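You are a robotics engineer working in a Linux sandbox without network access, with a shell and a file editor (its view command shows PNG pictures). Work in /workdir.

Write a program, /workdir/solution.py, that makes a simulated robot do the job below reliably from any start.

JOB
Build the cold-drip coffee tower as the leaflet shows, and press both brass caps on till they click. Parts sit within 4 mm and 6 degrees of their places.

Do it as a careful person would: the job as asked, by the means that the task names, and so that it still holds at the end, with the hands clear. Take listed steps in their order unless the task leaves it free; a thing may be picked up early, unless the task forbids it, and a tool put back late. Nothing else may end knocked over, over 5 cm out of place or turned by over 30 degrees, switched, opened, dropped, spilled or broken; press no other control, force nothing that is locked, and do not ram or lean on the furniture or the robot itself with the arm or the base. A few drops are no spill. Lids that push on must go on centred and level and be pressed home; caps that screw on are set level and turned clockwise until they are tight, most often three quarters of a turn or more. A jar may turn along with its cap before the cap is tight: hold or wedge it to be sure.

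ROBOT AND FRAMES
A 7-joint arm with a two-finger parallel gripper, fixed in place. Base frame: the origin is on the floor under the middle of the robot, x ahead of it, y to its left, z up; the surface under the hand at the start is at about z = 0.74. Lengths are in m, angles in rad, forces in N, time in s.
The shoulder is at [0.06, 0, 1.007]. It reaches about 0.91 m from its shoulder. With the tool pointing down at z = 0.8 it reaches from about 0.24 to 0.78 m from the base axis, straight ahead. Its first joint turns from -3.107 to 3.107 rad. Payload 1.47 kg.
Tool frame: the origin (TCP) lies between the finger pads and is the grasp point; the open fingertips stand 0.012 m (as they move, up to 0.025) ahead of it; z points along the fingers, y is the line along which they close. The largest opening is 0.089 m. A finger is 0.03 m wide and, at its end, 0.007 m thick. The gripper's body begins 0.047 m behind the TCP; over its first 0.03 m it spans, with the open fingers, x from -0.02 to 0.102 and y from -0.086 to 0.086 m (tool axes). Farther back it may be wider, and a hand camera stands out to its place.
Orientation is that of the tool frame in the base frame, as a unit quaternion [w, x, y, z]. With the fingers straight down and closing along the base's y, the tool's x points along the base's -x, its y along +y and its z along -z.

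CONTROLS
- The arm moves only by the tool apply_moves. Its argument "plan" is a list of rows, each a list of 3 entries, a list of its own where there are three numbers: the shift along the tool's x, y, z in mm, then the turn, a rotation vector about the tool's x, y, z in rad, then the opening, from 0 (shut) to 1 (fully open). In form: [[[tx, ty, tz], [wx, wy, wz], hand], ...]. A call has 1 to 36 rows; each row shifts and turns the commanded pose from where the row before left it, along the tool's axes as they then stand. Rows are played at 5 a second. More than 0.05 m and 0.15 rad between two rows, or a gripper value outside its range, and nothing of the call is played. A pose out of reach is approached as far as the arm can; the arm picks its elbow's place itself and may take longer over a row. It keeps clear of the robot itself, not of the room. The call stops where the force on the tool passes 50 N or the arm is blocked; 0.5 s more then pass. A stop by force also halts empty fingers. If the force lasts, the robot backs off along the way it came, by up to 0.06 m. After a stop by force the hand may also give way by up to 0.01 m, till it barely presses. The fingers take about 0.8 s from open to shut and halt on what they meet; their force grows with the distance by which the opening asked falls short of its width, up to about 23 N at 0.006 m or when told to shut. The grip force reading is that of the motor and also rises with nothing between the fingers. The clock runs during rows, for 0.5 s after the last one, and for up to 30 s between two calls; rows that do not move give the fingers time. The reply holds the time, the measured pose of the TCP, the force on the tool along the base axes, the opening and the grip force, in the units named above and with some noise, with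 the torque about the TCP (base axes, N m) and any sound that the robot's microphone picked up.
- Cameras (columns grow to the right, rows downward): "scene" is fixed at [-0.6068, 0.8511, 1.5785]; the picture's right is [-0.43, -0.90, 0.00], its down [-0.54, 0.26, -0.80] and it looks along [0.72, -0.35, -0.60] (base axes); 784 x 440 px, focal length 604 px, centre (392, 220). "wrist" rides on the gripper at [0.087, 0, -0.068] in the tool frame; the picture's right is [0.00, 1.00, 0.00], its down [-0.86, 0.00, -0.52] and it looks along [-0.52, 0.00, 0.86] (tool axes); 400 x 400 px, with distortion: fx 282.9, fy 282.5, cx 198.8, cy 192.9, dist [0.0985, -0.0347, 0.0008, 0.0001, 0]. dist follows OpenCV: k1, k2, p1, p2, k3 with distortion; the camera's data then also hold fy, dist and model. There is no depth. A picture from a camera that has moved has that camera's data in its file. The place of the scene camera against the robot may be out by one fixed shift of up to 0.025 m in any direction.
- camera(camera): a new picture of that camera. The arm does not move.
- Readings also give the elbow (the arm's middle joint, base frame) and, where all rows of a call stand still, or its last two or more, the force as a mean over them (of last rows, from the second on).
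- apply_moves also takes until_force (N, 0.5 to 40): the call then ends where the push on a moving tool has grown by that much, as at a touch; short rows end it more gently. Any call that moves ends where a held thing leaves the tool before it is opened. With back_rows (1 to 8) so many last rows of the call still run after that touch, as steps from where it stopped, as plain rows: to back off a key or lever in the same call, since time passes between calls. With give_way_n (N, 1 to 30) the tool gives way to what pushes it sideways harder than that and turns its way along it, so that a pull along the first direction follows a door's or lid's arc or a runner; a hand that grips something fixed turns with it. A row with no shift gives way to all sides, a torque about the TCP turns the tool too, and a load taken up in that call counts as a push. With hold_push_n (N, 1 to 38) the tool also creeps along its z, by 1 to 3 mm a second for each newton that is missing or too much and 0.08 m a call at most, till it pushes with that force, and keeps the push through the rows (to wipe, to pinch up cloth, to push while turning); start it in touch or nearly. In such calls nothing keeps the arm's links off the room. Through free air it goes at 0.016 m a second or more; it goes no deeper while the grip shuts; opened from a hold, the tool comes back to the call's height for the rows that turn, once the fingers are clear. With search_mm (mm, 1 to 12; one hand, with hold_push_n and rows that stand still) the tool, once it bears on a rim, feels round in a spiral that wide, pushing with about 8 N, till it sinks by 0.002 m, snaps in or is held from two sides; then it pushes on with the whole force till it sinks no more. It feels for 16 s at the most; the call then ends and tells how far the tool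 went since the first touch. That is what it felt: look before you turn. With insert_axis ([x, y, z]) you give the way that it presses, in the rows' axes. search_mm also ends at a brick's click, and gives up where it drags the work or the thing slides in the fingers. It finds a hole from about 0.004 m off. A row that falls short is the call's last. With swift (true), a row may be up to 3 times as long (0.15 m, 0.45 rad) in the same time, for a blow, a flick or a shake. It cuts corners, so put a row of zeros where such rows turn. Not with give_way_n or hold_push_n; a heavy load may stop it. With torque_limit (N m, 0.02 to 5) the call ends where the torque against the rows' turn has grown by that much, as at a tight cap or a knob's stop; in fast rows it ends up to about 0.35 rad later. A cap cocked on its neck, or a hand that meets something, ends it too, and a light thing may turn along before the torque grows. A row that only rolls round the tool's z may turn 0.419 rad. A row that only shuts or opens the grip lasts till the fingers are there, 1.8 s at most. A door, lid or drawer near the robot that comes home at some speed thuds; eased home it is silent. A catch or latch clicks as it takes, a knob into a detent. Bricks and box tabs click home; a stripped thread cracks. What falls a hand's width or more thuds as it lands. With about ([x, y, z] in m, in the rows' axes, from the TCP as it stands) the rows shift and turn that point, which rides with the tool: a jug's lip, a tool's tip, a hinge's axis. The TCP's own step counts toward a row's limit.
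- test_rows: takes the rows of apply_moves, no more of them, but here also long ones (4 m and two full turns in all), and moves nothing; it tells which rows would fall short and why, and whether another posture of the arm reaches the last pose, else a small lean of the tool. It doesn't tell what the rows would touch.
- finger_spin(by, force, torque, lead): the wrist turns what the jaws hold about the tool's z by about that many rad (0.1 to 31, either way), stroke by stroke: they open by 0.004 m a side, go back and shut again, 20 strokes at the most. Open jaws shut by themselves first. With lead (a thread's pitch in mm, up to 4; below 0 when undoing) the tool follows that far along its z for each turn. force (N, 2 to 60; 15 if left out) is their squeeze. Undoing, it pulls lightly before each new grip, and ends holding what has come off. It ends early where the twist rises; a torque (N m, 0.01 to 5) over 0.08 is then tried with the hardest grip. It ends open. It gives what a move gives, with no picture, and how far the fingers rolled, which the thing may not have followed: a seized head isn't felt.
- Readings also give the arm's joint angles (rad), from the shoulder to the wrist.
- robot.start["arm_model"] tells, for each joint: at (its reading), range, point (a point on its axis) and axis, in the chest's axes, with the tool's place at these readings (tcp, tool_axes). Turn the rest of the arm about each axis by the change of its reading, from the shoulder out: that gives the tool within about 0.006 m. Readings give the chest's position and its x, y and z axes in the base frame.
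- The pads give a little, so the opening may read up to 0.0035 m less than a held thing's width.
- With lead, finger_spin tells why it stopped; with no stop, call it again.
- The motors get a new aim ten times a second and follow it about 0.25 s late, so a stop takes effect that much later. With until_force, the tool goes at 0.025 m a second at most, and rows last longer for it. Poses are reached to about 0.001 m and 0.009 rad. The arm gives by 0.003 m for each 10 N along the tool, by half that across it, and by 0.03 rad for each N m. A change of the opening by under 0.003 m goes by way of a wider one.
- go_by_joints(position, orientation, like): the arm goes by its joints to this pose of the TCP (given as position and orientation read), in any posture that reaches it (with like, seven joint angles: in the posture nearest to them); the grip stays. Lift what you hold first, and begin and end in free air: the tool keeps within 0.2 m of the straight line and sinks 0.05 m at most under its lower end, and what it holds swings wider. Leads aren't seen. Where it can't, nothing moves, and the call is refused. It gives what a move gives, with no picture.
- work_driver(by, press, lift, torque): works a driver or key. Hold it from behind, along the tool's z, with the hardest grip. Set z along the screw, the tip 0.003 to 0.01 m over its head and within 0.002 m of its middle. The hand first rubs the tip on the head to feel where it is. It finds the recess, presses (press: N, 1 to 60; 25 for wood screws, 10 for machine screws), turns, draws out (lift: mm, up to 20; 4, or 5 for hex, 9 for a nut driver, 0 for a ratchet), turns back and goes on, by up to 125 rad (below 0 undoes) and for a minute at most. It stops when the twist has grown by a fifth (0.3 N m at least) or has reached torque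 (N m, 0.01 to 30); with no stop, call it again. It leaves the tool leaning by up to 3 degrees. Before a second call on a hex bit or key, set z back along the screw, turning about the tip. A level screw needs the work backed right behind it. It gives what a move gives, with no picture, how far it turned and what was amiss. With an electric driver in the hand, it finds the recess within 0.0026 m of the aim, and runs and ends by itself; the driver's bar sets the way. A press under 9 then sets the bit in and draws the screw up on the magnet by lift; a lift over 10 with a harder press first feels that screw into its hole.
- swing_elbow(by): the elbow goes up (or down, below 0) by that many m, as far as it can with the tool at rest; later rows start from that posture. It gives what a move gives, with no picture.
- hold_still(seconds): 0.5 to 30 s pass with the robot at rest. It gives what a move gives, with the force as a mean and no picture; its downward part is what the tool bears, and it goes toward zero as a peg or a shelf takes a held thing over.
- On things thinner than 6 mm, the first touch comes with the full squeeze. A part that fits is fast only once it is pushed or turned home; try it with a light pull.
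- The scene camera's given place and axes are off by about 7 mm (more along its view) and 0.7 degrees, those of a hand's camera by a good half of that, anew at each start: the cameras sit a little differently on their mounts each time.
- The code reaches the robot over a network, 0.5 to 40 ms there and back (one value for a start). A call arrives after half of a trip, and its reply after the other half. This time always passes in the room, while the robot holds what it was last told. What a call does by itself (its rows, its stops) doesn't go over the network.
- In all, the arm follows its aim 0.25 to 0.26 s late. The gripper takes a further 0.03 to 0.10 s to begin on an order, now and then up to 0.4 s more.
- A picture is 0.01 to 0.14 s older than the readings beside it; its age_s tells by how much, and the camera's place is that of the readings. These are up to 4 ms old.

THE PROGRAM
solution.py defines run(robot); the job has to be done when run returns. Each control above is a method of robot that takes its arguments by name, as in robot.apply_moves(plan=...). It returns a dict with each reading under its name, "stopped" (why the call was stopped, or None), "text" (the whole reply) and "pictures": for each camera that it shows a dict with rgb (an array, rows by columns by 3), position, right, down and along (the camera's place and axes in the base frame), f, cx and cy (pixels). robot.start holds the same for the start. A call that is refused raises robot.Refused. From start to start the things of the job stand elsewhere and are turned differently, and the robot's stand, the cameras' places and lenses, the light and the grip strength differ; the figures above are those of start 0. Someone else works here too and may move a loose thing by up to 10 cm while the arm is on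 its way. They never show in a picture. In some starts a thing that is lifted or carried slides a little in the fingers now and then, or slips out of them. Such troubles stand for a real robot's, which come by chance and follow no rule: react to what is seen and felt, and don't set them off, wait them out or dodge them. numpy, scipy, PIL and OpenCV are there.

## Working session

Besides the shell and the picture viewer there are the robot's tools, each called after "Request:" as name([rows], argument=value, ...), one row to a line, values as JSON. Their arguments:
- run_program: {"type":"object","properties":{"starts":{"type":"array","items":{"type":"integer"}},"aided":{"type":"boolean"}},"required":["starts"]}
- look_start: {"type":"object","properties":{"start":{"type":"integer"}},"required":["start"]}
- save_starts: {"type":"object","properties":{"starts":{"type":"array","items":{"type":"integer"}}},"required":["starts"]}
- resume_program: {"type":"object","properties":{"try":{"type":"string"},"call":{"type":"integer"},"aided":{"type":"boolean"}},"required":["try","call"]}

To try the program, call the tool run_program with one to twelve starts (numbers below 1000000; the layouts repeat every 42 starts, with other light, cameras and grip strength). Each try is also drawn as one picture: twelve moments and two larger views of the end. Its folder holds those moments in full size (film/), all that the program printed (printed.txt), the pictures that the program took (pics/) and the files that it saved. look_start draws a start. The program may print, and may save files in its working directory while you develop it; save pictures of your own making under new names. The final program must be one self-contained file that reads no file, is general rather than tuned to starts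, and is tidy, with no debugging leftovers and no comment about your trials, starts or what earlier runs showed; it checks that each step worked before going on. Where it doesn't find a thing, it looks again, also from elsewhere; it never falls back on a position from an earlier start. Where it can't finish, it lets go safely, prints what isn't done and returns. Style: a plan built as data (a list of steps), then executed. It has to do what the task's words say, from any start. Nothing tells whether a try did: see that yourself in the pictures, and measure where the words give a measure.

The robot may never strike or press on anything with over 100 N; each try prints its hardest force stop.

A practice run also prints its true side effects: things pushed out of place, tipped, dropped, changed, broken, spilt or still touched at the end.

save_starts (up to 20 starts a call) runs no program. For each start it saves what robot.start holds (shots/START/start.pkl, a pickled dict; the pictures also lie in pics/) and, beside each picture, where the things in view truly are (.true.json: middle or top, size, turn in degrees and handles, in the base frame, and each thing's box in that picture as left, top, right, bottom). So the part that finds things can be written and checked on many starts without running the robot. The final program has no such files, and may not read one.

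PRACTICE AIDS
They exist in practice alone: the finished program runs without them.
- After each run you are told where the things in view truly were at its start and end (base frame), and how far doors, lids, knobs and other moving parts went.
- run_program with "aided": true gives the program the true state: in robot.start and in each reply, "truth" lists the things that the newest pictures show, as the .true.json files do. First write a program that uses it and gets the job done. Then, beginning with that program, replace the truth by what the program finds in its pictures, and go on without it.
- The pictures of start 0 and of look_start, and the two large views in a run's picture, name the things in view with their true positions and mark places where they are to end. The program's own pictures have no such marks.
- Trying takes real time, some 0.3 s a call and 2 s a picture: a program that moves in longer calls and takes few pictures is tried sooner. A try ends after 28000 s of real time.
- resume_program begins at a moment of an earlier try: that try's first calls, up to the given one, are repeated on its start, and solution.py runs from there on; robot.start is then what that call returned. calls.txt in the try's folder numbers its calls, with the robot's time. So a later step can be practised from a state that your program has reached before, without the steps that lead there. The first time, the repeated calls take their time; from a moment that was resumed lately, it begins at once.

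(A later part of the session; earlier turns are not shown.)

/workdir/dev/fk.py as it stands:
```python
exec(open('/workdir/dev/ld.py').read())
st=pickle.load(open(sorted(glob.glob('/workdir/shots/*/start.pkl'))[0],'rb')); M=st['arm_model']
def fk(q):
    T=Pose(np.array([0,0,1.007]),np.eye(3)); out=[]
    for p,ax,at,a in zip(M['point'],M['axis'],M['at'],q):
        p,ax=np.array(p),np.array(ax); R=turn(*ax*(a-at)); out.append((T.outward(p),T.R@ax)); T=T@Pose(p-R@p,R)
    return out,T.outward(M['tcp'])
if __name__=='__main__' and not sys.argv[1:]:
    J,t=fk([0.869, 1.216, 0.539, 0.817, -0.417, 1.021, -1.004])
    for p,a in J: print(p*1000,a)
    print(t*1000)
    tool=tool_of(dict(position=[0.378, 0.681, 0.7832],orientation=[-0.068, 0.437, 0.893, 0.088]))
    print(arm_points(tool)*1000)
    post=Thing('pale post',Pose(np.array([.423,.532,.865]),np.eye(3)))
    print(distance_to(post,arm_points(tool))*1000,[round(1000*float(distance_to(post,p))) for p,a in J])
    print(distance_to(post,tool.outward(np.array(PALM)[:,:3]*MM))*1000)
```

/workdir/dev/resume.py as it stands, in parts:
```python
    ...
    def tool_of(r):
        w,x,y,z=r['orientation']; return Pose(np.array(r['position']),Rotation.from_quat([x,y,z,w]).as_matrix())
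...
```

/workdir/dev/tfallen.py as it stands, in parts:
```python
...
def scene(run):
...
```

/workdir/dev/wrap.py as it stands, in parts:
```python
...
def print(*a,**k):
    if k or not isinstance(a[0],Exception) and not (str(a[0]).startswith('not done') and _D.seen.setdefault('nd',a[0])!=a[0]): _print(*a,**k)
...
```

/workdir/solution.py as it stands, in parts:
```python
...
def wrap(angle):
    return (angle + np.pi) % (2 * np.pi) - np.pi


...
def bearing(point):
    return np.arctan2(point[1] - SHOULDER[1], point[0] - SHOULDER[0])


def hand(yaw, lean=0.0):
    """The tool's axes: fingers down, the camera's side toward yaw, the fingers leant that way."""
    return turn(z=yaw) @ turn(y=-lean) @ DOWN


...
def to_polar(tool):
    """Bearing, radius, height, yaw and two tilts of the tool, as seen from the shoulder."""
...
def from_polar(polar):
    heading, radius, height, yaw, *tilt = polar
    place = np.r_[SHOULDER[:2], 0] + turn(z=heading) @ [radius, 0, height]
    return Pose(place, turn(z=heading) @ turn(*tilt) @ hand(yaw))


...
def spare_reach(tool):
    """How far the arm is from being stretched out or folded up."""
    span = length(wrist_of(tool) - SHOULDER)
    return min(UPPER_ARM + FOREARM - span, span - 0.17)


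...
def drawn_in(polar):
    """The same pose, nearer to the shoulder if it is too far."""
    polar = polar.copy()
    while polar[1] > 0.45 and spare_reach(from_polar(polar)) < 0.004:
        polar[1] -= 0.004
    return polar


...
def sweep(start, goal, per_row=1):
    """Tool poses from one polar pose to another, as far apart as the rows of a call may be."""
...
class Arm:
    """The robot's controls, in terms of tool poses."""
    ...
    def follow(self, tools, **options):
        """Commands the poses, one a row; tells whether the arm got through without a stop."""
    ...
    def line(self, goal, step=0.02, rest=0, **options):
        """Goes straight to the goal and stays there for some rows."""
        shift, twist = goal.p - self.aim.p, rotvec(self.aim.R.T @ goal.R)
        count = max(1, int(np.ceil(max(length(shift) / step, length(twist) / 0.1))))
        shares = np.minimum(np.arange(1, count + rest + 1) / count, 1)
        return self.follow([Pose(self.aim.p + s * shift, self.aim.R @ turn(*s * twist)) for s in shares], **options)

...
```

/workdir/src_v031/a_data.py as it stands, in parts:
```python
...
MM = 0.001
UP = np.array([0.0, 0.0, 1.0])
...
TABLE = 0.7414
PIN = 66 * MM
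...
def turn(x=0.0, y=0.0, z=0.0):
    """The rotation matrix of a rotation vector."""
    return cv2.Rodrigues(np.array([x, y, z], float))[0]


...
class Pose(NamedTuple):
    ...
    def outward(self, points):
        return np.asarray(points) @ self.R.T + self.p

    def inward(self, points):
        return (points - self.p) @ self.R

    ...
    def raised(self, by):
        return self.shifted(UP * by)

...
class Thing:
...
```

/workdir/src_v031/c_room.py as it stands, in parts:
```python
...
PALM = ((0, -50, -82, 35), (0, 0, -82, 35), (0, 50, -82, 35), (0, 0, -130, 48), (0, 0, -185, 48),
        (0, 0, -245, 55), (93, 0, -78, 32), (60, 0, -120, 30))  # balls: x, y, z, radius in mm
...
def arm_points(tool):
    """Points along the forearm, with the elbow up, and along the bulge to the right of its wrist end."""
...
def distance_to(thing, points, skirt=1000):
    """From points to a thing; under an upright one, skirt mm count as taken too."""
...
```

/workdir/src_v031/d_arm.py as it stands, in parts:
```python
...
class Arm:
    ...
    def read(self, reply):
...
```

View /workdir/v/a.png

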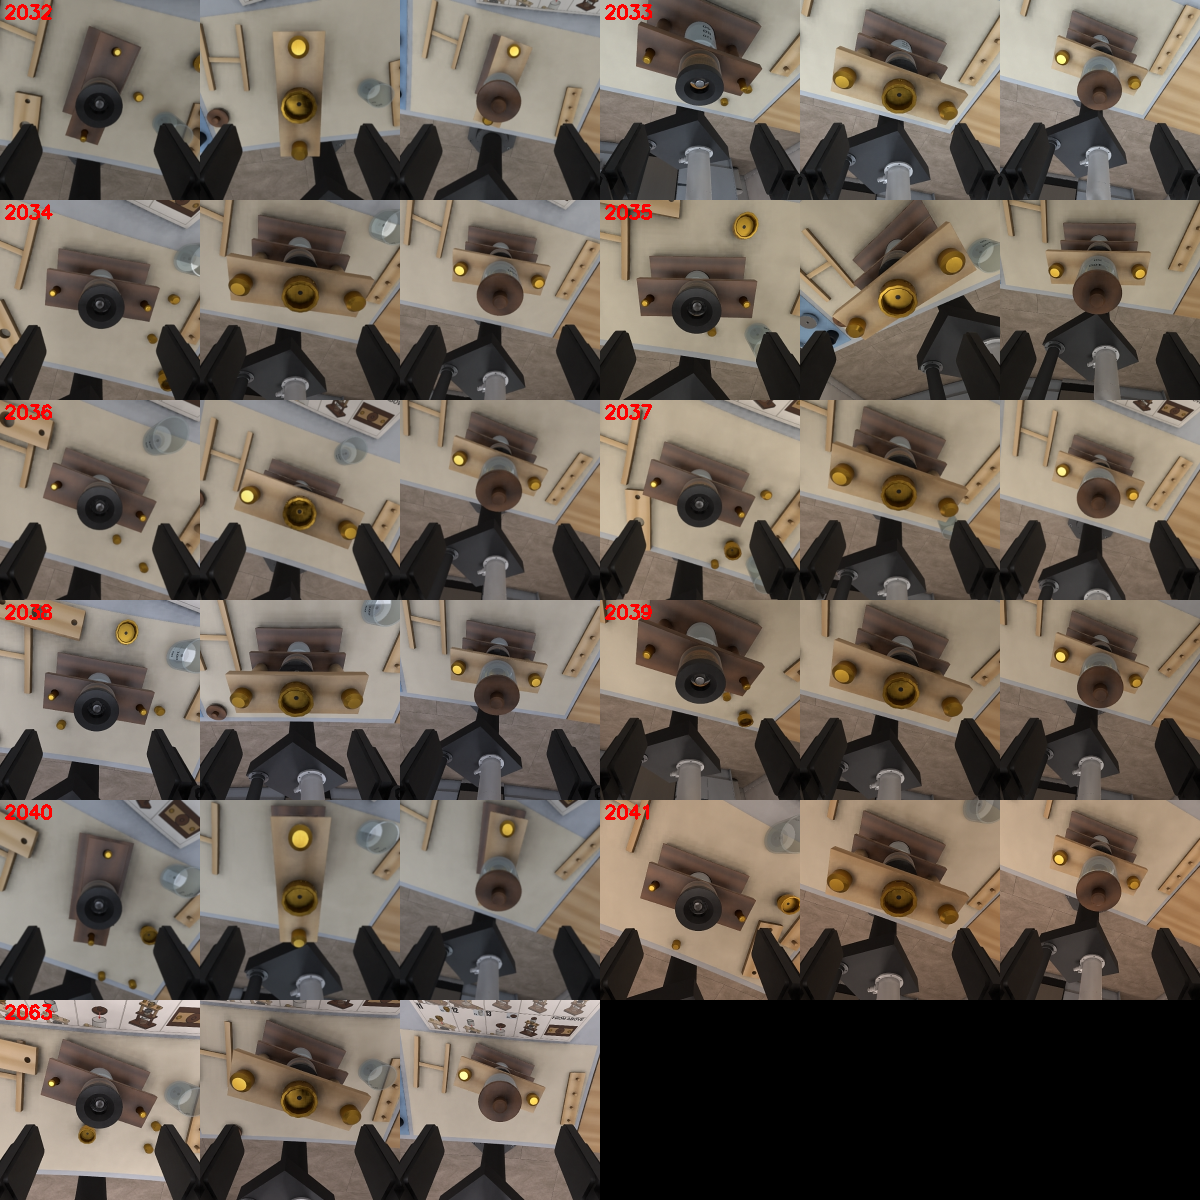

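```bash
cd /workdir && cat > dev/t5.py <<'E'
import sys; sys.argv.append('x')
exec(open('/workdir/dev/fk.py').read())
J,t=fk([1.098,1.002,-0.26,0.826,0.318,1.426,0.524])
tool=tool_of(dict(position=[0.4172,0.5791,0.8638],orientation=[-0.005,0.982,0.179,-0.064]))
for p,a in J: print(p*1000,a,'in tool',tool.inward(p)*1000,a@tool.R)
base=Pose(np.array([.303,.498,TABLE]),turn(z=np.radians(-138)))
shelf=Thing('pale shelf',base.raised(.204)); post=Thing('pale post',base@Pose(np.array([-PIN,0,.124]),np.eye(3)))
print('post top in tool',tool.inward(post.pose.outward(UP*.102))*1000)
for c in ([-82,28,12],[-82,-28,12],[-82,0,12]): print('corner',tool.inward(shelf.pose.outward(np.array(c)*MM))*1000)
for z in np.arange(.87,.74,-.01):
    T=Pose(np.r_[tool.p[:2],z],tool.R); P=np.array(PALM)
    print(round(z,2),(np.minimum(distance_to(shelf,T.outward(P[:,:3]*MM)),distance_to(post,T.outward(P[:,:3]*MM)))*1000-P[:,3]).round(), (np.minimum(distance_to(shelf,arm_points(T)),distance_to(post,arm_points(T)))*1000-50).round())
print(arm_points(tool)*1000)
E
python dev/t5.py; ls runs/031_start2072 runs/031_start2072/film; cat runs/032_start2072/printed.txt
```

```text
[  60.    0. 1007.] [0. 0. 1.] in tool [-552.99  412.01  -88.93] [-0.12 -0.03 -0.99]
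[  60.    0. 1007.] [-0.89  0.46  0.  ] in tool [-552.99  412.01  -88.93] [-0.67 -0.74  0.11]
[ 172.38  219.77 1164.78] [0.38 0.75 0.54] in tool [-390.9   240.58 -262.6 ] [ 0.55 -0.59 -0.59]
[ 196.82  237.96 1122.05] [-0.8   0.56 -0.22] in tool [-356.53  233.52 -223.58] [-0.51 -0.8   0.31]
[ 400.6   523.93 1115.5 ] [ 0.6   0.76 -0.23] in tool [ -66.     37.58 -246.79] [ 0.86 -0.5   0.15]
[ 400.6   523.93 1115.5 ] [-0.77  0.63  0.09] in tool [ -66.     37.58 -246.79] [-0.5  -0.87 -0.  ]
[ 435.87  581.42 1012.39] [-0.13 -0.01 -0.99] in tool [  -0.27   -0.48 -149.77] [-0.  0.  1.]
post top in tool [-86.28   8.33 -93.96]
corner [-60.18  28.85 -87.81]
corner [-80.3  -23.24 -83.58]
corner [-70.24   2.81 -85.7 ]
0.87 [ 49.  31.  28.  34.  75. 121. 122.  99.] [113. 120. 124. 130. 144. 173. 212. 127. 133. 141.]
0.86 [ 49.  31.  28.  29.  67. 112. 122.  97.] [104. 111. 118. 125. 141. 171. 212. 118. 125. 135.]
0.85 [ 49.  31.  28.  26.  60. 104. 122.  97.] [ 95. 103. 111. 120. 137. 169. 211. 109. 118. 129.]
0.84 [ 49.  31.  28.  24.  53.  95. 122.  96.] [ 86.  95. 104. 115. 133. 167. 209. 101. 111. 123.]
0.83 [ 49.  31.  28.  23.  47.  87. 122.  96.] [ 76.  87.  97. 109. 129. 164. 207.  92. 104. 117.]
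0.82 [ 49.  31.  28.  23.  41.  79. 122.  96.] [ 67.  78.  91. 104. 125. 161. 205.  84.  97. 112.]
0.81 [ 49.  31.  28.  23.  36.  71. 122.  96.] [ 57.  70.  84.  98. 120. 157. 203.  76.  90. 106.]
0.8 [ 49.  31.  28.  23.  33.  64. 122.  96.] [ 48.  62.  77.  92. 116. 154. 200.  68.  83. 100.]
0.79 [ 49.  31.  28.  23.  30.  57. 122.  96.] [ 38.  53.  69.  86. 111. 150. 197.  61.  76.  94.]
0.78 [ 49.  31.  28.  23.  29.  51. 122.  96.] [ 29.  45.  62.  80. 106. 146. 194.  54.  70.  89.]
0.77 [ 49.  31.  28.  23.  28.  45. 122.  96.] [ 20.  37.  55.  74. 101. 142. 190.  47.  64.  83.]
0.76 [ 49.  31.  28.  23.  28.  39. 122.  96.] [ 10.  29.  48.  68.  96. 138. 187.  41.  58.  78.]
0.75 [ 49.  31.  28.  23.  28.  35. 122.  96.] [  2.  21.  42.  62.  90. 133. 183.  36.  53.  73.]
[[ 408.06  518.38 1114.83]
 [ 375.46  469.84 1116.56]
 [ 342.87  421.29 1118.29]
 [ 310.27  372.74 1120.03]
 [ 277.68  324.2  1121.76]
 [ 245.08  275.65 1123.49]
 [ 212.48  227.1  1125.22]
 [ 449.84  491.37 1109.82]
 [ 417.24  442.83 1111.55]
 [ 384.64  394.28 1113.28]]
runs/031_start2072:
calls.txt
film
film.png
pics
printed.txt
solution.py

runs/031_start2072/film:
00_0s.png
01_58s.png
02_97s.png
03_170s.png
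04_213s.png
05_300s.png
06_380s.png
07_526s.png
08_708s.png
09_988s.png
10_1158s.png
11_1293s.png
time: 752.5
position: [0.4172, 0.5791, 0.8638]
orientation: [-0.005, 0.982, 0.179, -0.064]
contact_force: [-0.5, 0.7, -0.3]
mean force: [4.02, -0.54, 48.64]
wrist_torque: [-0.1, -0.09, 0.0]
opening: 0.0887
gripper_force: 0.1
joint angles: [1.098, 1.002, -0.26, 0.826, 0.318, 1.426, 0.524]
elbow: [0.1977, 0.2367, 1.1222]
joints allow a turn about the tool's z of: [2.618, -3.84]
chest position: [-0.0003, 0.0001, 1.0069]
chest axes: [[1.0, 0.0001, 0.0002], [-0.0001, 1.0, -0.0001], [-0.0002, 0.0001, 1.0]]
stops so far: 1
stopped in row 28: the arm was blocked (hand on something outside); the commanded pose is now the measured one
```

```bash
cd /workdir && cat src/f_build.py src/d_arm.py
```

```text
# ---------------------------------------------------------------- the work

# Looks at the kit: the spot seen (left of the base, beyond it), the hand's yaw and its lean.
SURVEY = ((0.2, 0.04, 0.4, 0.5), (0.25, -0.15, 1.3, 0.35), (0.2, -0.07, 2.6, 0.1), (0, -0.15, 0, 0.15),
          (-0.16, 0.05, 0, 0.5), (-0.3, 0.02, -0.7, 0.45), (-0.26, -0.17, -1.6, 0.35), (-0.17, 0.02, -2.7, 0.1))
PATCHES = ((0, 0), (0, -0.2), (0.22, -0.15), (0.25, 0.08), (0, 0.16), (-0.25, 0.08), (-0.22, -0.15),
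           (-0.42, -0.1), (0.42, -0.1))
NUDGES = np.vstack([np.zeros((2, 3)), circle(1.5 * MM, 0, 5)])  # off the aim, for a part that does not go in
AWKWARD = 3.5  # a grip's cost from which it pays to move the part first
POUR = 2.5  # the tilt at which a vessel is emptied
TRIES = 24


class Builder:
    def __init__(self, robot):
        self.robot, self.arm = robot, Arm(robot)
        self.bench = None
        self.held = self.grip = None  # the part in the hand, and how it is held
        self.taken_at = None  # the tool's pose when it was gripped
        self.moved = set()  # the kinds of parts that were set down on a free spot
        self.tries = Counter()  # spent on each step
        self.clicked = set()  # the sides on which a cap was heard to click

    @property
    def undone(self):
        fitted = self.bench.fitted if self.bench else {}
        return [step for step in PLAN if step._replace(action="fit") not in fitted
                or step.action == "press" and step.side not in self.clicked]

    # ---- getting about

    def travel(self, goal):
        """Goes to the goal over everything; an arm that has wound itself up is unwound on the way."""
        arm = self.arm
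        if arm.is_wound_up:
            self.go_over([arm.polar[0], 0.52, 1.17, 0, 0, 0])
            self.attempt(arm.unwind)
        self.go_over(drawn_in(to_polar(goal)))

    def go_over(self, polar):
        arm = self.arm
        if self.held:
            bulk = arm.opening, self.grip.tool.inward(self.held.shape.hull), self.held.shape.hold.slide / 2
        else:
            bulk = max(arm.jaws, arm.opening), (), 0
        tools = self.bench.room(self.held).route(arm.polar, np.array(polar), *bulk)
        if not arm.follow(tools + tools[-1:]):
            raise Trouble(f"the arm was stopped on its way: {arm.stopped}")

    def rise(self, by):
        self.arm.line(from_polar(drawn_in(to_polar(self.arm.aim.raised(by)))), step=0.01)

    def viewpoint(self, spot, axes, height):
        """The tool's pose, at this height and within reach, from which the camera looks at a spot."""
        sight = axes @ [-0.4, 0, 0.92]
        place = spot - axes @ self.arm.mount.pose.p
        polar = to_polar(Pose(place + sight * (height - place[2]) / sight[2], axes))
        polar[1] = max(polar[1], 0.3)
        return from_polar(drawn_in(polar))

    def look_from(self, tool):
        if self.bench:
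            self.travel(tool)
        else:
            tools = sweep(self.arm.polar, to_polar(tool))
            self.arm.follow(tools + tools[-1:] * 2)
        return self.arm.look()

    def look_round(self):
        base = self.bench.base.pose.p
        axes = turn(z=bearing(base))
        height = max(1.08, self.bench.tower[-1].middle[2] + 0.12)
        looks = SURVEY if self.arm.polar[3] > -0.3 else SURVEY[::-1]
        return [self.look_from(self.viewpoint(base + axes @ [out, left, 0], axes @ hand(yaw, lean), height))
                for left, out, yaw, lean in looks]

    def look_about(self, spot, lowest=np.inf):
        """Looks at a spot from three sides: from over everything, or from as near to lowest as there is room."""
        spot, side, views = np.r_[spot[:2], TABLE], np.copysign(1.4, self.arm.polar[3]), []
        by_tower = length(spot[:2] - self.bench.base.pose.p[:2]) < 0.3
        highest = max([0.98] + [thing.middle[2] + 0.12 for thing in self.bench.tower if by_tower])
        for yaw, lean in ((side, 0.05), (0, 0.35), (-side, 0.05)):
            tools = [self.viewpoint(spot, hand(bearing(spot) + yaw, lean), height)
                     for height in np.linspace(min(lowest, highest), highest, 6)]
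            leeway = self.bench.room().leeway(tools, OPEN, margin=0.02)
            views.append(self.look_from(next((tool for tool, free in zip(tools, leeway) if free == 1), tools[-1])))
        return views

    # ---- finding things

    def find_base(self):
        scene = self.robot.start["pictures"]["scene"]
        eye, along = np.array(scene["position"]), np.array(scene["along"])
        ahead = bearing(eye + along * (0.8 - eye[2]) / along[2])
        for aside, out in itertools.product((0, 0.5, -0.5, 1, -1, 1.5, -1.5), (0.58, 0.42)):
            spot = from_polar([ahead + aside, out, TABLE, 0, 0, 0]).p
            view = self.look_from(self.viewpoint(spot, hand(ahead + aside, 0.5), 1.17))
            base = find_upright([view], "base", spot, 0.32, None)[0]
            if base.score > FOUND:
                return base, view
        raise Trouble("the tower's base is nowhere in sight")

    def survey(self):
        base, overview = self.find_base()
        bench = self.bench = Bench(base)
        views = [overview, *self.look_round()]
        calibrate(views, [base], (16, 12, 8, 6, 4, 3, 2, 2))
        around = np.vstack([circle(radius, 0, 40) for radius in (0.115, 0.13, 0.145)])
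        bench.mat_tint = log_tint(views, base.pose.outward(around))
        bench.search(views, (), base.pose.p, 0.45)
        bench.fixtures.append(find_leaflet(views, base.pose, bearing(base.pose.p)))
        for yaw in (-1.6, 0, 1.6):
            tool = Pose(base.pose.p + UP * 0.12, hand(bearing(base.pose.p) + yaw))
            if bench.room().costs([tool], OPEN, 0)[0] < 2:
                self.travel(tool)
                views.append(self.arm.look())
        calibrate(views, [base, *bench.loose], (6, 4, 3, 2, 1.5, 1.5), zoom_slack=0.01)
        if bench.missing():
            self.look_everywhere()
        bench.find_stands(views)
        bench.mark_ground()
        bench.first_views, bench.first_parts = views[1:1 + len(SURVEY)], [replace(part) for part in bench.loose]

    def look_everywhere(self, wanted=PARTS):
        """Goes over the kit and its surroundings, patch by patch, till none of the wanted parts is missing."""
        bench = self.bench
        axes = turn(z=bearing(bench.base.pose.p))
        for left, out in PATCHES:
            if set(wanted) & set(bench.missing()):
                spot = bench.base.pose.p + axes @ [out, left, 0]
                views = self.look_about(spot)
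                bench.forget_moved(views)
                clues = [view.without([bench.base, *bench.fixtures]) for view in views]
                self.follow_up(views, bench.leads(views, clues, spot, 0.2), FOUND)

    def follow_up(self, views, leads, least_score):
        """Takes a closer look at the best leads."""
        for lead in leads[:2 + len(self.bench.missing())]:
            if lead.score > least_score and lead.name in self.bench.missing():
                tallest = max(SHAPES[name].height for name in self.bench.missing())
                closer = self.look_about(lead.middle, lead.middle[2] + max(0.1, tallest + 0.04))
                self.bench.search(views + closer, closer, lead.middle, 0.04)

    def take_stock(self, spot):
        """Brings what is known up to date, starting from a spot where something has changed."""
        bench = self.bench
        views = [self.arm.look()]
        self.rise(max(0.0, 0.94 - self.arm.aim.p[2]))
        views += self.look_about(spot)
        if distance_to(bench.base, np.r_[spot[:2], TABLE]) < 0.04:
            bench.refind_tower(views)
            step = next(iter(self.undone), PLAN[-1])
            if step.action == "fit" and step.part in bench.missing():
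                stuck = bench.find_on_seat(views, step, SURE)
                if step not in bench.fitted and stuck.score > SURE:
                    bench.loose.append(stuck)
        bench.forget_moved(views)
        self.follow_up(views, bench.leads(views, views, spot, 0.04), LIKELY)
        self.follow_up(views, bench.leads(views, (), spot, 0.25), FOUND)
        if bench.missing():
            views = self.look_round()
            bench.forget_moved(views)
            self.follow_up(views, bench.leads(views, bench.changes(views), bench.base.pose.p, 0.5), 0)

    # ---- handling parts

    def pick(self, take):
        """Looks at the part from close by, grips it and lifts it off its place."""
        arm, bench, part = self.arm, self.bench, take.part
        in_part = part.pose.inverse() @ take.tool
        bench.snags.append(take.tool)
        arm.jaws = OPEN
        self.travel(take.tool.raised(headroom(part.shape)))
        views = [arm.look()]
        self.sight(views, part)
        for thing in bench.forget_moved(views):
            raise Trouble(f"the {thing.name} is not where it was")
        arm.set_jaws(take.grip.opening)
        if not arm.line((part.pose @ in_part).raised(0.004), step=0.005, rest=1, until_force=4):
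            raise Trouble(f"the fingers met something beside the {part.name}")
        self.sight([*views, arm.look()], part)
        tool = part.pose @ in_part
        if not arm.ease(tool, until_force=4) and arm.pose.p[2] > tool.p[2] + 2.5 * MM:
            raise Trouble(f"the fingers met something beside the {part.name}")
        arm.set_jaws(0)
        if abs(arm.opening - take.grip.width + MM) > 4 * MM:
            arm.set_jaws(take.grip.opening)
            raise Trouble(f"the fingers missed the {part.name}")
        tool, across = part.pose.inverse() @ arm.pose, in_part.R[:, 1]
        self.held, self.grip = part, take.grip._replace(tool=tool.shifted(across * (across @ (in_part.p - tool.p))))
        self.taken_at = arm.pose
        if not arm.line(arm.aim.raised(0.035), step=0.01):
            raise Trouble(f"the {part.name} did not come up: {arm.stopped}")
        self.check_grip()
        bench.snags.clear()

    def sight(self, views, part):
        """Pins down a loose part's pose; the last view must show it, and the same way round."""
        bench, others = self.bench, self.bench.room(part).things
        has_two_ends = part.shape.is_round and part.name != "beaker"
        options = [part, Thing(part.name, part.upended)] if has_two_ends else [part]
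        for option in options:
            option.pose = levelled(option)
            fit(views, [option], (3, 3, 0.03, 0.3, 0.3, 2), others)
            rate(views[-1:], option, None, others)
        if options[-1].score > max(FOUND, 1.3 * part.score):
            part.pose = options[-1].pose
            raise Trouble(f"the {part.name} is the other way round")
        least_score = LIKELY if part.is_upright else FOUND
        if part.score < (least_score if len(views) == 1 else GONE):
            bench.loose.remove(part)
            raise Trouble(f"the {part.name} is not where it was")

    def is_holding(self):
        return self.held and self.arm.opening > 4 * MM

    def check_grip(self):
        if self.arm.opening < self.grip.width - 5 * MM:
            raise Trouble(f"the {self.held.name} has slipped off the pads")

    def follow_held(self, view, grip):
        """Sees how the part has slid in the fingers since it was taken with this grip."""
        part, things = self.held, self.bench.things
        across = view.tool.R[:, 1]
        ahead = unit(np.cross(across, UP))
        axes = np.c_[ahead, across, np.cross(ahead, across)]
        expected = view.tool @ grip.tool.inverse()
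        pads = view.tool.outward(UP * (tip_depth(view.opening) - PAD * MM / 2))
        slides, options = np.arange(-2 * MM, part.shape.hold.slide, 2 * MM), []
        for down, tip in itertools.product(slides, np.linspace(-0.24, 0.24, 9)):
            part.pose = nudged(expected, np.array([0, 0, -down, 0, tip, 0]), pads, axes)
            fit([view], [part], (0.08, 0.05, 3, 0.3, 2, 0.5), things, (3, 2, 1.5), axes, pads)
            slip = part.pose @ expected.inverse()
            doubt = np.interp(slip.tilt, (0.015, 0.05), (0, 0.15)) + min(0.05, 5 * length(slip.outward(pads) - pads))
            options.append((doubt - outline_match([view], [part], things)[0], part.pose))
        _, part.pose = min(options, key=COST)
        if rate([view], part, None, things).score < GONE:
            raise Trouble(f"the {part.name} is not to be made out in the fingers")
        self.grip = grip._replace(tool=part.pose.inverse() @ view.tool)

    def seating(self, step):
        """The tool's pose with the held part on its seat."""
        cost, tool = seating_tool(self.bench.room(self.held), step, self.bench.seat(step), self.grip)
        if cost == np.inf:
            raise Trouble(f"the {step.part} can't be seated as it is held")
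        return tool

    def seat_held(self, step):
        """Lines the held part up over its seat and lowers it till it bears there."""
        arm, bench, grip = self.arm, self.bench, self.grip
        lift = (step.travel + 8) * MM + self.held.shape.hold.slide
        for nudge in NUDGES:
            tool = self.seating(step)
            in_seat = bench.seat(step).inverse() @ tool @ self.grip.tool.inverse()
            self.travel(tool.raised(lift))
            self.check_grip()
            view = arm.look()
            self.follow_held(view, grip)
            if not bench.follow_tower([view]) or bench.is_gone([view], bench.tower[-1]):
                raise Trouble("the tower is not as it was")
            tool = (bench.seat(step) @ in_seat @ self.grip.tool).shifted(nudge)
            arm.sounds.clear()
            if self.lower(tool, step.travel * MM):
                return
            arm.line(arm.aim.raised(max(0.0, tool.p[2] + lift - arm.aim.p[2])), step=0.005, until_force=10)
            if self.held.score < SURE:
                break
        raise Trouble(f"the {step.part} will not go onto its seat")

    def lower(self, tool, travel):
        """Tells whether the held part came to bear with the tool at this pose."""
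        arm = self.arm
        heights = travel + 5 * MM, travel + 2 * MM, -10 * MM
        free = arm.line(tool.raised(travel + 8 * MM), step=0.005, until_force=5)
        free = free and all(arm.ease(tool.raised(height)) for height in heights)
        if self.is_holding() and 2 * MM < arm.pose.p[2] - tool.p[2] < travel - 2 * MM:
            arm.line(Pose(np.r_[arm.pose.p[:2], tool.p[2] - 10 * MM], arm.aim.R), step=0.002, until_force=8)
        self.check_grip()
        return not free and arm.pose.p[2] - tool.p[2] < 2.7 * MM

    def let_go(self):
        """Opens as far as there is room and rises clear; the part counts as missing till it is seen again."""
        arm, bench, part = self.arm, self.bench, self.held
        room, openings = bench.room(part), self.grip.width + np.array([12, 8, 5, 3.5]) * MM
        arm.set_jaws(next((wide for wide in openings if room.leeway([arm.pose], wide)[0] > 0.4), openings[-1]))
        bench.axes[part.name] = arm.pose.R @ self.grip.tool.R[2]
        bench.loose.remove(part)
        self.held = None
        self.rise(headroom(part.shape))
        arm.set_jaws(OPEN)

    def set_down(self, tool=None):
        """Sets the held part down at this tool pose, or else on a free spot, or else back; tells where."""
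        tool = tool or self.bench.parking(self.held, self.grip)[1] or self.taken_at
        spot = Thing(self.held.name, tool @ self.grip.tool.inverse()).middle
        self.travel(tool.raised(0.01 + 2 * self.held.shape.hold.slide))
        self.arm.line(tool.raised(-0.012), step=0.003, until_force=3)
        self.let_go()
        return spot

    def move_aside(self, take):
        self.pick(take)
        self.moved.add(take.part.name)
        self.take_stock(self.set_down())

    def point_at(self, part, spot):
        """Brings the shut fingertips over a spot on a part; returns the tool's pose in touch with it."""
        room, options = self.bench.room(part), []
        for lean in (0, 0.15, 0.3, 0.6):
            axes = hand(0, lean)
            in_spot = Pose(-axes @ [-0.012 * (lean > 0), 0, tip_depth(0)], axes)
            tools = [Pose(spot, spin) @ in_spot for spin in spins(np.pi / 18)]
            options += zip(room.costs(tools, 0, 0.02) + 5 * lean, tools)
        cost, tool = min(options, key=COST)
        if cost == np.inf:
            raise Trouble(f"the {part.name} can't be reached")
        self.arm.jaws = 0
        self.travel(tool.raised(0.02))
        return tool

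    def feel_mouth(self, part):
        """Feels which way up a standing glass is that looks alike at both ends."""
        tool = self.point_at(part, part.top)
        is_open = self.arm.ease(tool.raised(-0.012), until_force=3)
        self.arm.line(tool.raised(0.03))
        if is_open != part.is_upright:
            part.pose = part.upended

    def free(self, part):
        """Makes room for the fingers at a part that can't be taken."""
        bench = self.bench
        if (vessel := bench.vessel_of(part)) in bench.loose:
            self.pour_out(part, vessel)
        elif (part.shape.is_round or part.is_upright) and (take := bench.hindrance(part)):
            self.move_aside(take)
        else:
            self.draw_out(part)

    def pour_out(self, part, vessel):
        """Tips a vessel low over the table and shakes out the part that has fallen in."""
        arm, bench = self.arm, self.bench
        bench.loose.remove(part)
        take = bench.turning(vessel, partial(bench.parking_at, tilt=POUR))
        if take.cost == np.inf:
            raise Trouble(f"the {part.name} can't be tipped out of the {vessel.name}")
        tipped = bench.parking_at(vessel, take.grip, POUR)[1].raised(0.025)
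        mouth = (tipped @ take.grip.tool.inverse()).R[:, 2]
        level = Pose(tipped.p + UP * 0.03, tipped.R @ turn(y=np.sign(lean_of(take.grip.tool))))
        self.pick(take)
        self.travel(level)
        if arm.line(tipped) and arm.follow([tipped.shifted(-0.04 * mouth), tipped, tipped] * 5):
            arm.line(level)
        self.take_stock(self.set_down(self.taken_at))

    def draw_out(self, part):
        """Slides, rolls or tips a part a little way into the open, with the fingertips on its top."""
        arm, way = self.arm, self.bench.way_out(part)
        tool = self.point_at(part, part.top - way * 0.2 * (not part.is_upright))
        arm.ease(tool.raised(-0.008), until_force=2)
        arm.line(arm.aim.shifted(way), step=0.003, hold_push_n=3)
        self.recover()

    def recover(self):
        """After a trouble: empties the hand and looks at how things stand."""
        arm = self.arm
        arm.settle()
        spot = arm.pose.p
        if self.held and not self.is_holding():
            self.bench.loose.remove(self.held)
            self.held = None
        self.rise(0.04)
        if self.held:
            self.take_stock(self.set_down())
        arm.set_jaws(OPEN)
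        self.take_stock(spot)

    # ---- the steps

    def fetch_early(self, step):
        """Brings parts forward that the growing tower would get in the way of."""
        bench = self.bench
        for later in self.undone:
            for part in [thing for thing in bench.loose if thing.name == later.part != step.part]:
                then = best_take(bench.room_at(later, part), part).cost
                take = best_take(bench.room(part), part) if then > AWKWARD else Take(np.inf)
                if take.cost + AWKWARD < then and take.cost + bench.parking(part, take.grip)[0] + 1 < then:
                    self.move_aside(take)

    def fit(self, step):
        bench = self.bench
        if step.part not in [thing.name for thing in bench.loose]:
            self.tries[step] += TRIES // 4
            self.look_everywhere([step.part])
        for part in bench.loose:
            if part.name == "beaker" and abs(part.pose.R[2, 2]) > UPRIGHT and not bench.is_at_home(part):
                self.feel_mouth(part)
            if part.shape.is_round and not part.is_upright and (take := bench.turning(part)).cost < np.inf:
                return self.move_aside(take)
        self.fetch_early(step)
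        parts = [thing for thing in bench.loose if thing.name == step.part]
        if not parts:
            raise Trouble(f"no {step.part} is in sight")
        take = min((best_take(bench.room(part), part, step, bench.seat(step)) for part in parts), key=COST)
        if take.cost == np.inf or take.grip.cost > AWKWARD and step.part not in self.moved:
            take = min((best_take(bench.room(part), part) for part in parts), key=COST)
            return self.move_aside(take) if take.cost < np.inf else self.free(parts[0])
        if step.part == "brass cap":
            self.clicked.discard(step.side)
        self.pick(take)
        self.seat_held(step)
        self.let_go()
        self.check_seat(step)
        if step.part == "brass cap":
            self.note_click(step)

    def check_seat(self, step):
        """Looks, from two sides if need be, whether the part has stayed on its seat."""
        arm, views = self.arm, []
        for yaw in (0, -np.copysign(1.2, arm.polar[3])):
            if yaw:
                self.travel(Pose(arm.aim.p + UP * 0.02, turn(z=yaw) @ arm.aim.R))
            views.append(arm.look())
            self.bench.find_on_seat(views, step, LIKELY)
            if step in self.bench.fitted:
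                return
        raise Trouble(f"the {step.part} is not on its seat")

    def note_click(self, step):
        if any(word in sound for sound in self.arm.sounds for word in ("snap", "click")):
            self.clicked.add(step.side)

    def press(self, step):
        """Presses a cap with the shut fingertips, a little harder each time, till it clicks."""
        arm, bench = self.arm, self.bench
        cap = bench.fitted[step._replace(action="fit")]
        tool = self.point_at(cap, cap.top)
        arm.sounds.clear()
        for force in (8, 14, 22):
            if step.side not in self.clicked:
                arm.ease(tool.raised(-0.02), until_force=force)
                self.note_click(step)
        arm.line(tool.raised(0.03))
        if step.side not in self.clicked:
            raise Trouble("the cap did not click")

    def build(self):
        """Works through the plan; a step that fails is tried again after a fresh look."""
        smooth = True
        while self.undone and self.tries[step := self.undone[0]] < TRIES:
            self.tries[step] += 1
            smooth = self.attempt(getattr(self, step.action), step) if smooth else self.attempt(self.recover)

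    def stand_clear(self):
        if self.is_holding():
            self.arm.settle()
            self.set_down()
        self.held, self.arm.jaws = None, OPEN
        if self.bench:
            self.travel(from_polar([bearing(self.bench.base.pose.p), 0.33, 1.15, 0, 0, 0]))

    def attempt(self, work, *details):
        """Tells whether the work went through; if not, prints why."""
        try:
            work(*details)
        except (Trouble, self.robot.Refused) as trouble:
            print(trouble)
            return False
        return True


def run(robot):
    builder = Builder(robot)
    if builder.attempt(builder.survey) or builder.attempt(builder.survey):
        builder.build()
    for _ in range(3):
        if builder.attempt(builder.stand_clear):
            break
    for step in builder.undone:
        print(f"not done: {step.action} {step.part}")
# ---------------------------------------------------------------- the arm

class Arm:
    """The robot's controls, in terms of tool poses."""

    def __init__(self, robot):
        self.robot, self.mount = robot, Mount()
        self.jaws = OPEN
        self.sounds = []
        self.start_from(robot.start)

    def start_from(self, reply):
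        self.read(reply)
        self.aim = self.pose  # the commanded pose

    def read(self, reply):
        w, x, y, z = reply["orientation"]
        self.pose = Pose(np.array(reply["position"]), Rotation.from_quat([x, y, z, w]).as_matrix())
        self.force = np.array(reply.get("mean force", reply["contact_force"]))
        leans = (line for line in reply.get("text", "").splitlines() if "leant on" in line)
        self.opening, self.stopped = reply["opening"], reply["stopped"] or next(leans, None)
        self.joints = np.array(reply["joint angles"])
        if reply.get("heard"):
            self.sounds.append(str(reply["heard"]))

    @property
    def polar(self):
        polar = to_polar(self.aim)
        polar[3] = wrap(polar[3] + self.joints[6]) - self.joints[6]
        return polar

    def follow(self, tools, **options):
        """Commands the poses, one a row; tells whether the arm got through without a stop."""
        for first in range(0, len(tools), 36):
            path = [self.aim, *tools[first:first + 36]]
            moves = [before.inverse() @ after for before, after in zip(path, path[1:])]
            rows = [[(move.p / MM).tolist(), rotvec(move.R).tolist(), min(1.0, self.jaws / OPEN)] for move in moves]
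            self.read(self.robot.apply_moves(plan=rows, **options))
            self.aim = path[-1]
            lag = self.pose.p - self.aim.p
            if not self.stopped and length(lag) > (6 + length(self.force)) * MM:
                self.stopped = "it fell short"
            if self.stopped:
                way = unit(path[-1].p - path[0].p)
                self.aim = self.aim.shifted(way * (way @ lag)) if "on the row's line" in self.stopped else self.pose
                return False
            if length(self.force) < 2 and len(rows) > 3:
                self.aim = Pose(self.aim.p + 0.3 * lag, self.aim.R @ turn(*0.3 * rotvec(self.aim.R.T @ self.pose.R)))
        return True

    def settle(self):
        self.start_from(self.robot.hold_still(seconds=0.5))

    @property
    def is_wound_up(self):
        return max(abs(self.joints[2]), abs(self.joints[4]) - max(0, abs(self.polar[4]) - 0.3)) > 1.2

    def unwind(self):
        """Brings the joints back to their plain posture; the tool must be high in free air."""
        self.start_from(self.robot.swing_elbow(by=0.2))
        if self.is_wound_up:
            like = self.joints * [0, 1, 0, 1, 0, 1, 0] + [self.polar[0], 0, 0, 0, 0, 0, -self.polar[3]]
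            x, y, z, w = Rotation.from_matrix(self.pose.R).as_quat().tolist()
            self.start_from(self.robot.go_by_joints(position=self.pose.p.tolist(), orientation=[w, x, y, z],
                                                    like=like.tolist()))

    def line(self, goal, step=0.02, rest=0, **options):
        """Goes straight to the goal and stays there for some rows."""
        shift, twist = goal.p - self.aim.p, rotvec(self.aim.R.T @ goal.R)
        count = max(1, int(np.ceil(max(length(shift) / step, length(twist) / 0.1))))
        shares = np.minimum(np.arange(1, count + rest + 1) / count, 1)
        return self.follow([Pose(self.aim.p + s * shift, self.aim.R @ turn(*s * twist)) for s in shares], **options)

    def ease(self, goal, until_force=5):
        """Goes gently to the goal or to a touch, making up for how far the tool is off its aim."""
        amended = Pose(goal.p + self.aim.p - self.pose.p, goal.R @ self.pose.R.T @ self.aim.R)
        return self.line(amended, step=0.002, until_force=until_force)

    def set_jaws(self, opening):
        self.jaws = opening
        self.follow([self.aim] * 2)

    def look(self):
        picture = self.robot.camera(camera="wrist")["pictures"]["wrist"]
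        return View(picture, self.pose, self.opening, self.mount)
```

```bash
cd /workdir && cat mk.sh && cp final_v031.py solution.py && cat >> solution.py <<'E'


def run(robot):
    arm = Arm(robot)
    print(arm.pose.p, arm.polar)
    R = Rotation.from_quat([0.982, 0.179, -0.064, -0.005]).as_matrix()
    goal = Pose(np.array([0.4172, 0.5791, 0.8638]), R)
    a = arm.polar; b = to_polar(goal)
    up = drawn_in(np.r_[a[:2], max(a[2], 1.03), a[3:]]); over = drawn_in(np.r_[b[:2], 1.03, b[3:]])
    print(over, b)
    arm.follow(sweep(a, up) + sweep(up, over))
    last = {}
    rd = arm.read
    def read(r):
        last.update(r); rd(r)
    arm.read = read
    for z in np.arange(1.0, 0.80, -0.02):
        t = (1.03 - z) / (1.03 - 0.826)
        p = over + t * (np.r_[b[:2], 0.826, b[3:]] - over)
        ok = arm.line(from_polar(p), step=0.004, until_force=4)
        print(round(z, 2), arm.pose.p, last["contact_force"], last["wrist_torque"], arm.stopped)
        if not ok:
            break
    print(last["text"])
    print(robot.hold_still(seconds=1)["text"])
    robot.camera(camera="scene"); robot.camera(camera="wrist")
E
```

```text
#!/bin/bash
# mk.sh [final]
cd /workdir; cat src/*.py > solution.py; [ "$1" = final ] || cat dev/wrap.py >> solution.py; python -c "import ast;ast.parse(open('solution.py').read())" && wc -l solution.py
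```

Request:
resume_program(try="031_start2072", call=325)

```text
start 2072: the program ran to its end; ended at 736 s after 12 calls; force stops 0; side effects: cd shelf high is still touched; picture: runs/033_start2072/film.png
truly, at the start (base frame, m): tower base middle [0.303, 0.498, 0.764], turned -138.0 degrees; coffee beaker middle [0.153, 0.584, 0.781], turned 72.0 degrees; dark post middle [0.456, 0.317, 0.809], turned -41.0 degrees; pale post middle [0.522, 0.392, 0.8], turned -41.0 degrees; dark post middle [0.489, 0.354, 0.809], turned -41.0 degrees; pale post middle [0.555, 0.429, 0.8], turned -41.0 degrees; dark shelf middle [0.18, 0.7, 0.759], turned -42.0 degrees; pale shelf middle [0.317, 0.718, 0.756], turned 136.0 degrees; grounds cup middle [0.15, 0.431, 0.769], turned -11.0 degrees; mesh filter middle [0.278, 0.283, 0.756], turned 13.0 degrees; drip ring middle [0.44, 0.444, 0.75], turned -33.0 degrees; brass dripper middle [0.645, 0.527, 0.758], turned -123.0 degrees; water flask middle [0.499, 0.529, 0.779], turned -116.0 degrees; flask lid middle [0.032, 0.632, 0.755], turned -158.0 degrees; brass cap middle [0.412, 0.575, 0.75], turned 13.0 degrees; brass cap middle [0.385, 0.278, 0.75], turned -72.0 degrees
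truly, at the end (base frame, m): tower base middle [0.303, 0.498, 0.764], turned -138.0 degrees; coffee beaker middle [0.303, 0.498, 0.799], turned 52.0 degrees; dark post middle [0.254, 0.453, 0.826], turned -14.0 degrees; pale post middle [0.254, 0.453, 0.917], turned -19.0 degrees; dark post middle [0.352, 0.542, 0.826], turned -17.0 degrees; pale post middle [0.352, 0.542, 0.916], turned -19.0 degrees; dark shelf middle [0.304, 0.498, 0.859], turned 42.0 degrees; pale shelf middle [0.303, 0.498, 0.953], turned 42.0 degrees; grounds cup middle [0.304, 0.498, 0.874], turned -9.0 degrees; drip ring middle [0.304, 0.497, 0.903], turned -21.0 degrees; brass dripper middle [0.645, 0.527, 0.758], turned -123.0 degrees; water flask middle [0.499, 0.529, 0.779], turned -116.0 degrees; flask lid middle [0.032, 0.632, 0.755], turned -158.0 degrees; brass cap middle [0.412, 0.575, 0.75], turned 13.0 degrees; brass cap middle [0.276, 0.457, 0.776], turned -150.0 degrees; coffee tower leaflet middle [0.516, 0.772, 0.873], turned -54.0 degrees
[0.2422 0.4814 0.9947] [ 1.20897869  0.51472595  0.9947      1.31694155  0.04878252 -0.01338387]
[ 1.01810147  0.6364033   1.03       -0.65749842  0.1018624   0.07824778] [ 1.01810147  0.6804033   0.8638     -0.65749842  0.1018624   0.07824778]
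1.0 [0.3962 0.5476 1.    ] [0.8, -0.1, -0.6] [-0.01, -0.02, -0.01] None
0.98 [0.3992 0.551  0.9804] [-0.2, -0.6, -0.4] [0.03, -0.01, 0.02] None
0.96 [0.4015 0.5546 0.9593] [-0.1, -0.1, -0.2] [0.0, -0.01, 0.01] None
0.94 [0.4041 0.5572 0.9401] [0.7, 0.0, 0.5] [-0.01, 0.03, 0.01] None
0.92 [0.4067 0.5615 0.9192] [-0.4, 0.2, 0.3] [-0.01, 0.0, 0.01] None
0.9 [0.4094 0.5664 0.9006] [0.2, 0.3, -0.8] [0.02, -0.01, 0.01] None
0.88 [0.411  0.5695 0.8798] [0.1, 0.1, 0.4] [-0.04, -0.02, 0.0] None
0.86 [0.4121 0.5713 0.869 ] [-0.5, -1.2, 0.0] [-0.03, 0.03, 0.02] stopped in row 6: the force on the tool changed by as much as was asked; the commanded pose now lies on the row's line, as far along as the tool got
time: 734.4
position: [0.4121, 0.5713, 0.869]
orientation: [-0.004, 0.982, 0.179, -0.065]
contact_force: [-0.5, -1.2, 0.0]
wrist_torque: [-0.03, 0.03, 0.02]
opening: 0.0887
gripper_force: 0.2
joint angles: [1.122, 0.937, -0.279, 0.93, 0.325, 1.393, 0.508]
elbow: [0.1881, 0.2313, 1.1411]
joints allow a turn about the tool's z of: [2.618, -3.84]
chest position: [-0.0001, -0.0, 1.0069]
chest axes: [[1.0, 0.0, 0.0], [0.0, 1.0, 0.0], [0.0, 0.0, 1.0]]
stopped in row 6: the force on the tool changed by as much as was asked; the commanded pose now lies on the row's line, as far along as the tool got
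time: 735.9
position: [0.412, 0.5715, 0.8693]
orientation: [-0.005, 0.982, 0.179, -0.064]
contact_force: [-0.3, 0.1, 1.1]
mean force: [0.09, -0.08, 0.72]
wrist_torque: [0.03, 0.06, -0.02]
opening: 0.0887
gripper_force: 0.1
joint angles: [1.122, 0.937, -0.279, 0.932, 0.325, 1.391, 0.508]
elbow: [0.1872, 0.2317, 1.1426]
chest position: [-0.0001, -0.0, 1.0069]
chest axes: [[1.0, 0.0, 0.0], [0.0, 1.0, 0.0], [0.0, 0.0, 1.0]]
```

```bash
cd /workdir && ls runs/033_start2072/pics runs/033_start2072/film && python -c "
import cv2,glob
f=sorted(glob.glob('runs/033_start2072/pics/*scene.png'))[-1]
im=cv2.imread(f); print(im.shape); cv2.imwrite('v/a.png',cv2.resize(im[60:300,250:570],None,fx=4,fy=4,interpolation=cv2.INTER_CUBIC))"
```

```text
runs/033_start2072/film:
00_0s.png
01_27s.png
02_79s.png
03_104s.png
04_159s.png
05_202s.png
06_250s.png
07_318s.png
08_400s.png
09_473s.png
10_611s.png
11_736s.png

runs/033_start2072/pics:
366_wrist.json
366_wrist.png
377_scene.json
377_scene.png
378_wrist.json
378_wrist.png
(440, 784, 3)
```

View /workdir/v/a.png

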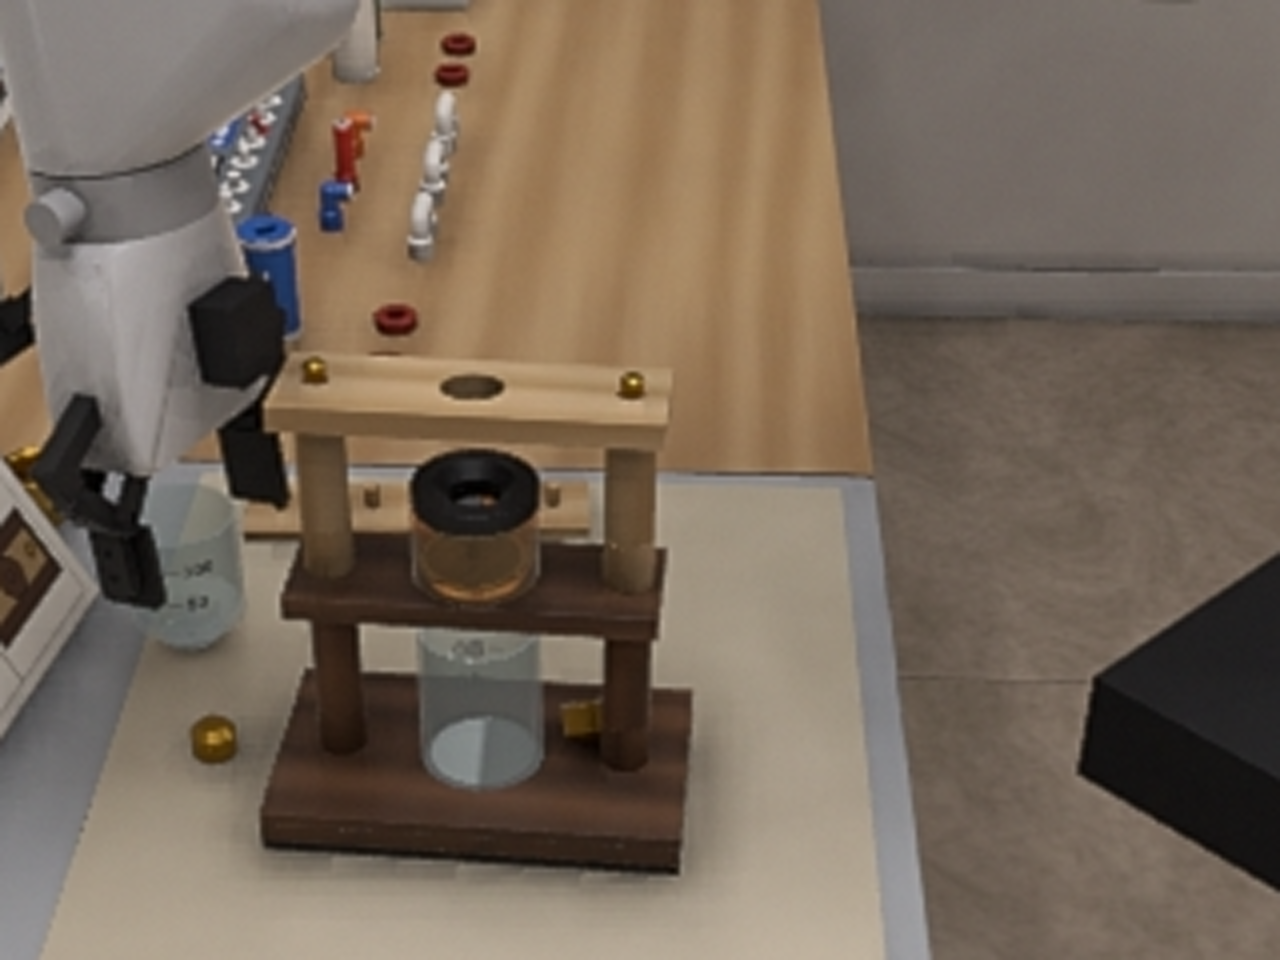

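View /workdir/runs/033_start2072/film.png

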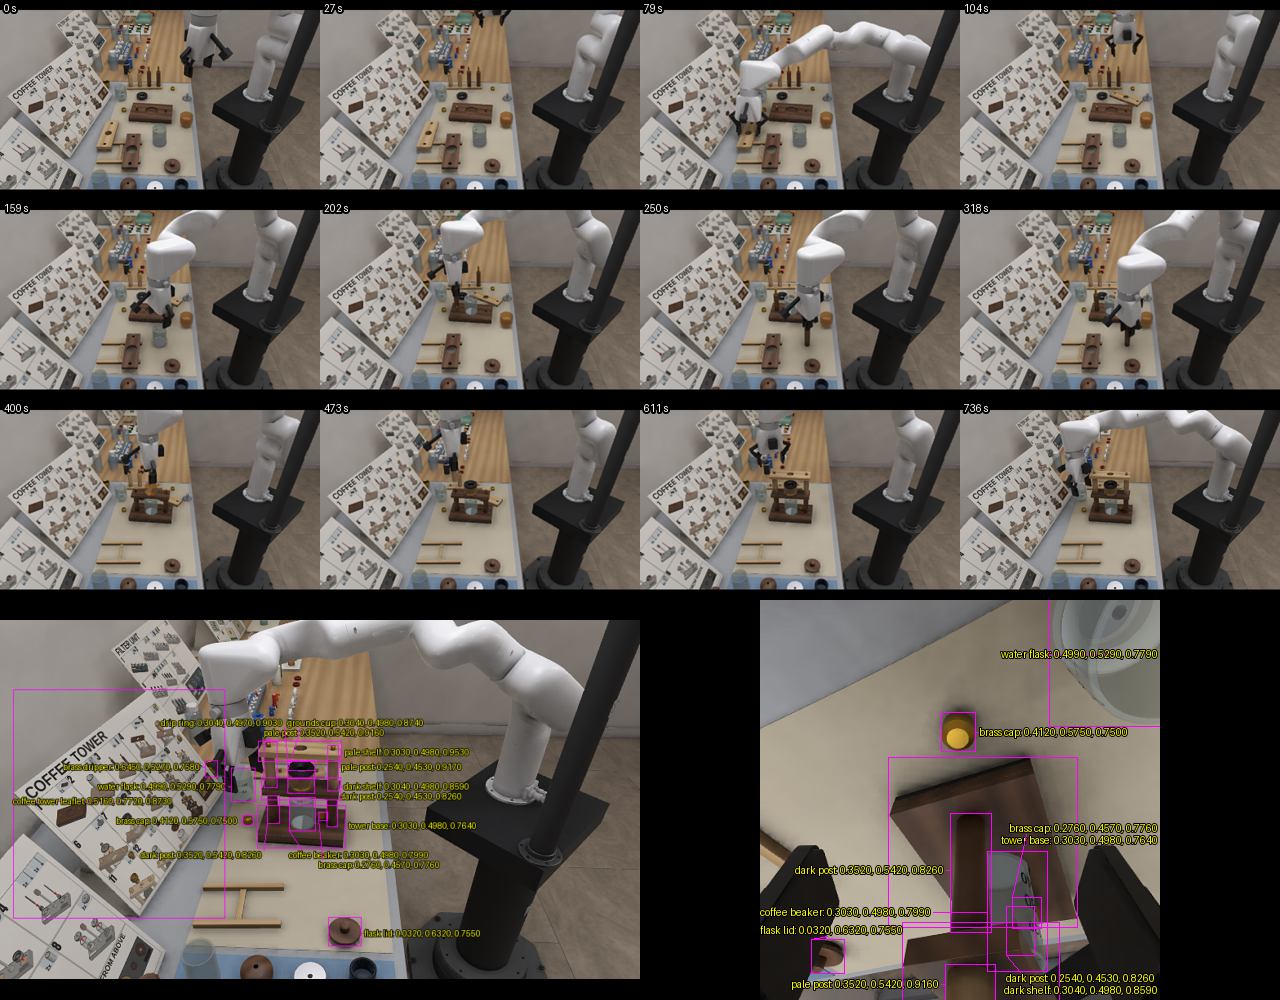

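```bash
cd /workdir && cp final_v031.py solution.py && cat >> solution.py <<'E'


def run(robot):
    import pickle
    arm = Arm(robot)
    sc = robot.start["pictures"]["scene"]
    eye, along = np.array(sc["position"]), np.array(sc["along"])
    best = None
    for d in np.arange(0.5, 1.5, 0.02):
        p = eye + along * d - UP * 0.08
        if spare_reach(Pose(p, hand(0))) > 0.03 and p[2] > 1.0:
            best = p
            break
    print(best, d)
    out = []
    toward = np.arctan2(*(eye - best)[1::-1])
    for yaw in sorted(wrap(toward + np.arange(4) * np.pi / 2 - bearing(best))):
        if abs(yaw) > 2.8:
            continue
        b = to_polar(Pose(best, hand(bearing(best)))); b[3] = yaw
        t = sweep(arm.polar, b)
        arm.follow(t + t[-1:] * 2)
        out.append((tuple(arm.pose), robot.camera(camera="scene")["pictures"]["scene"]))
    pickle.dump(out, open("hand.pkl", "wb"))
E
```

```text
(no output)
```

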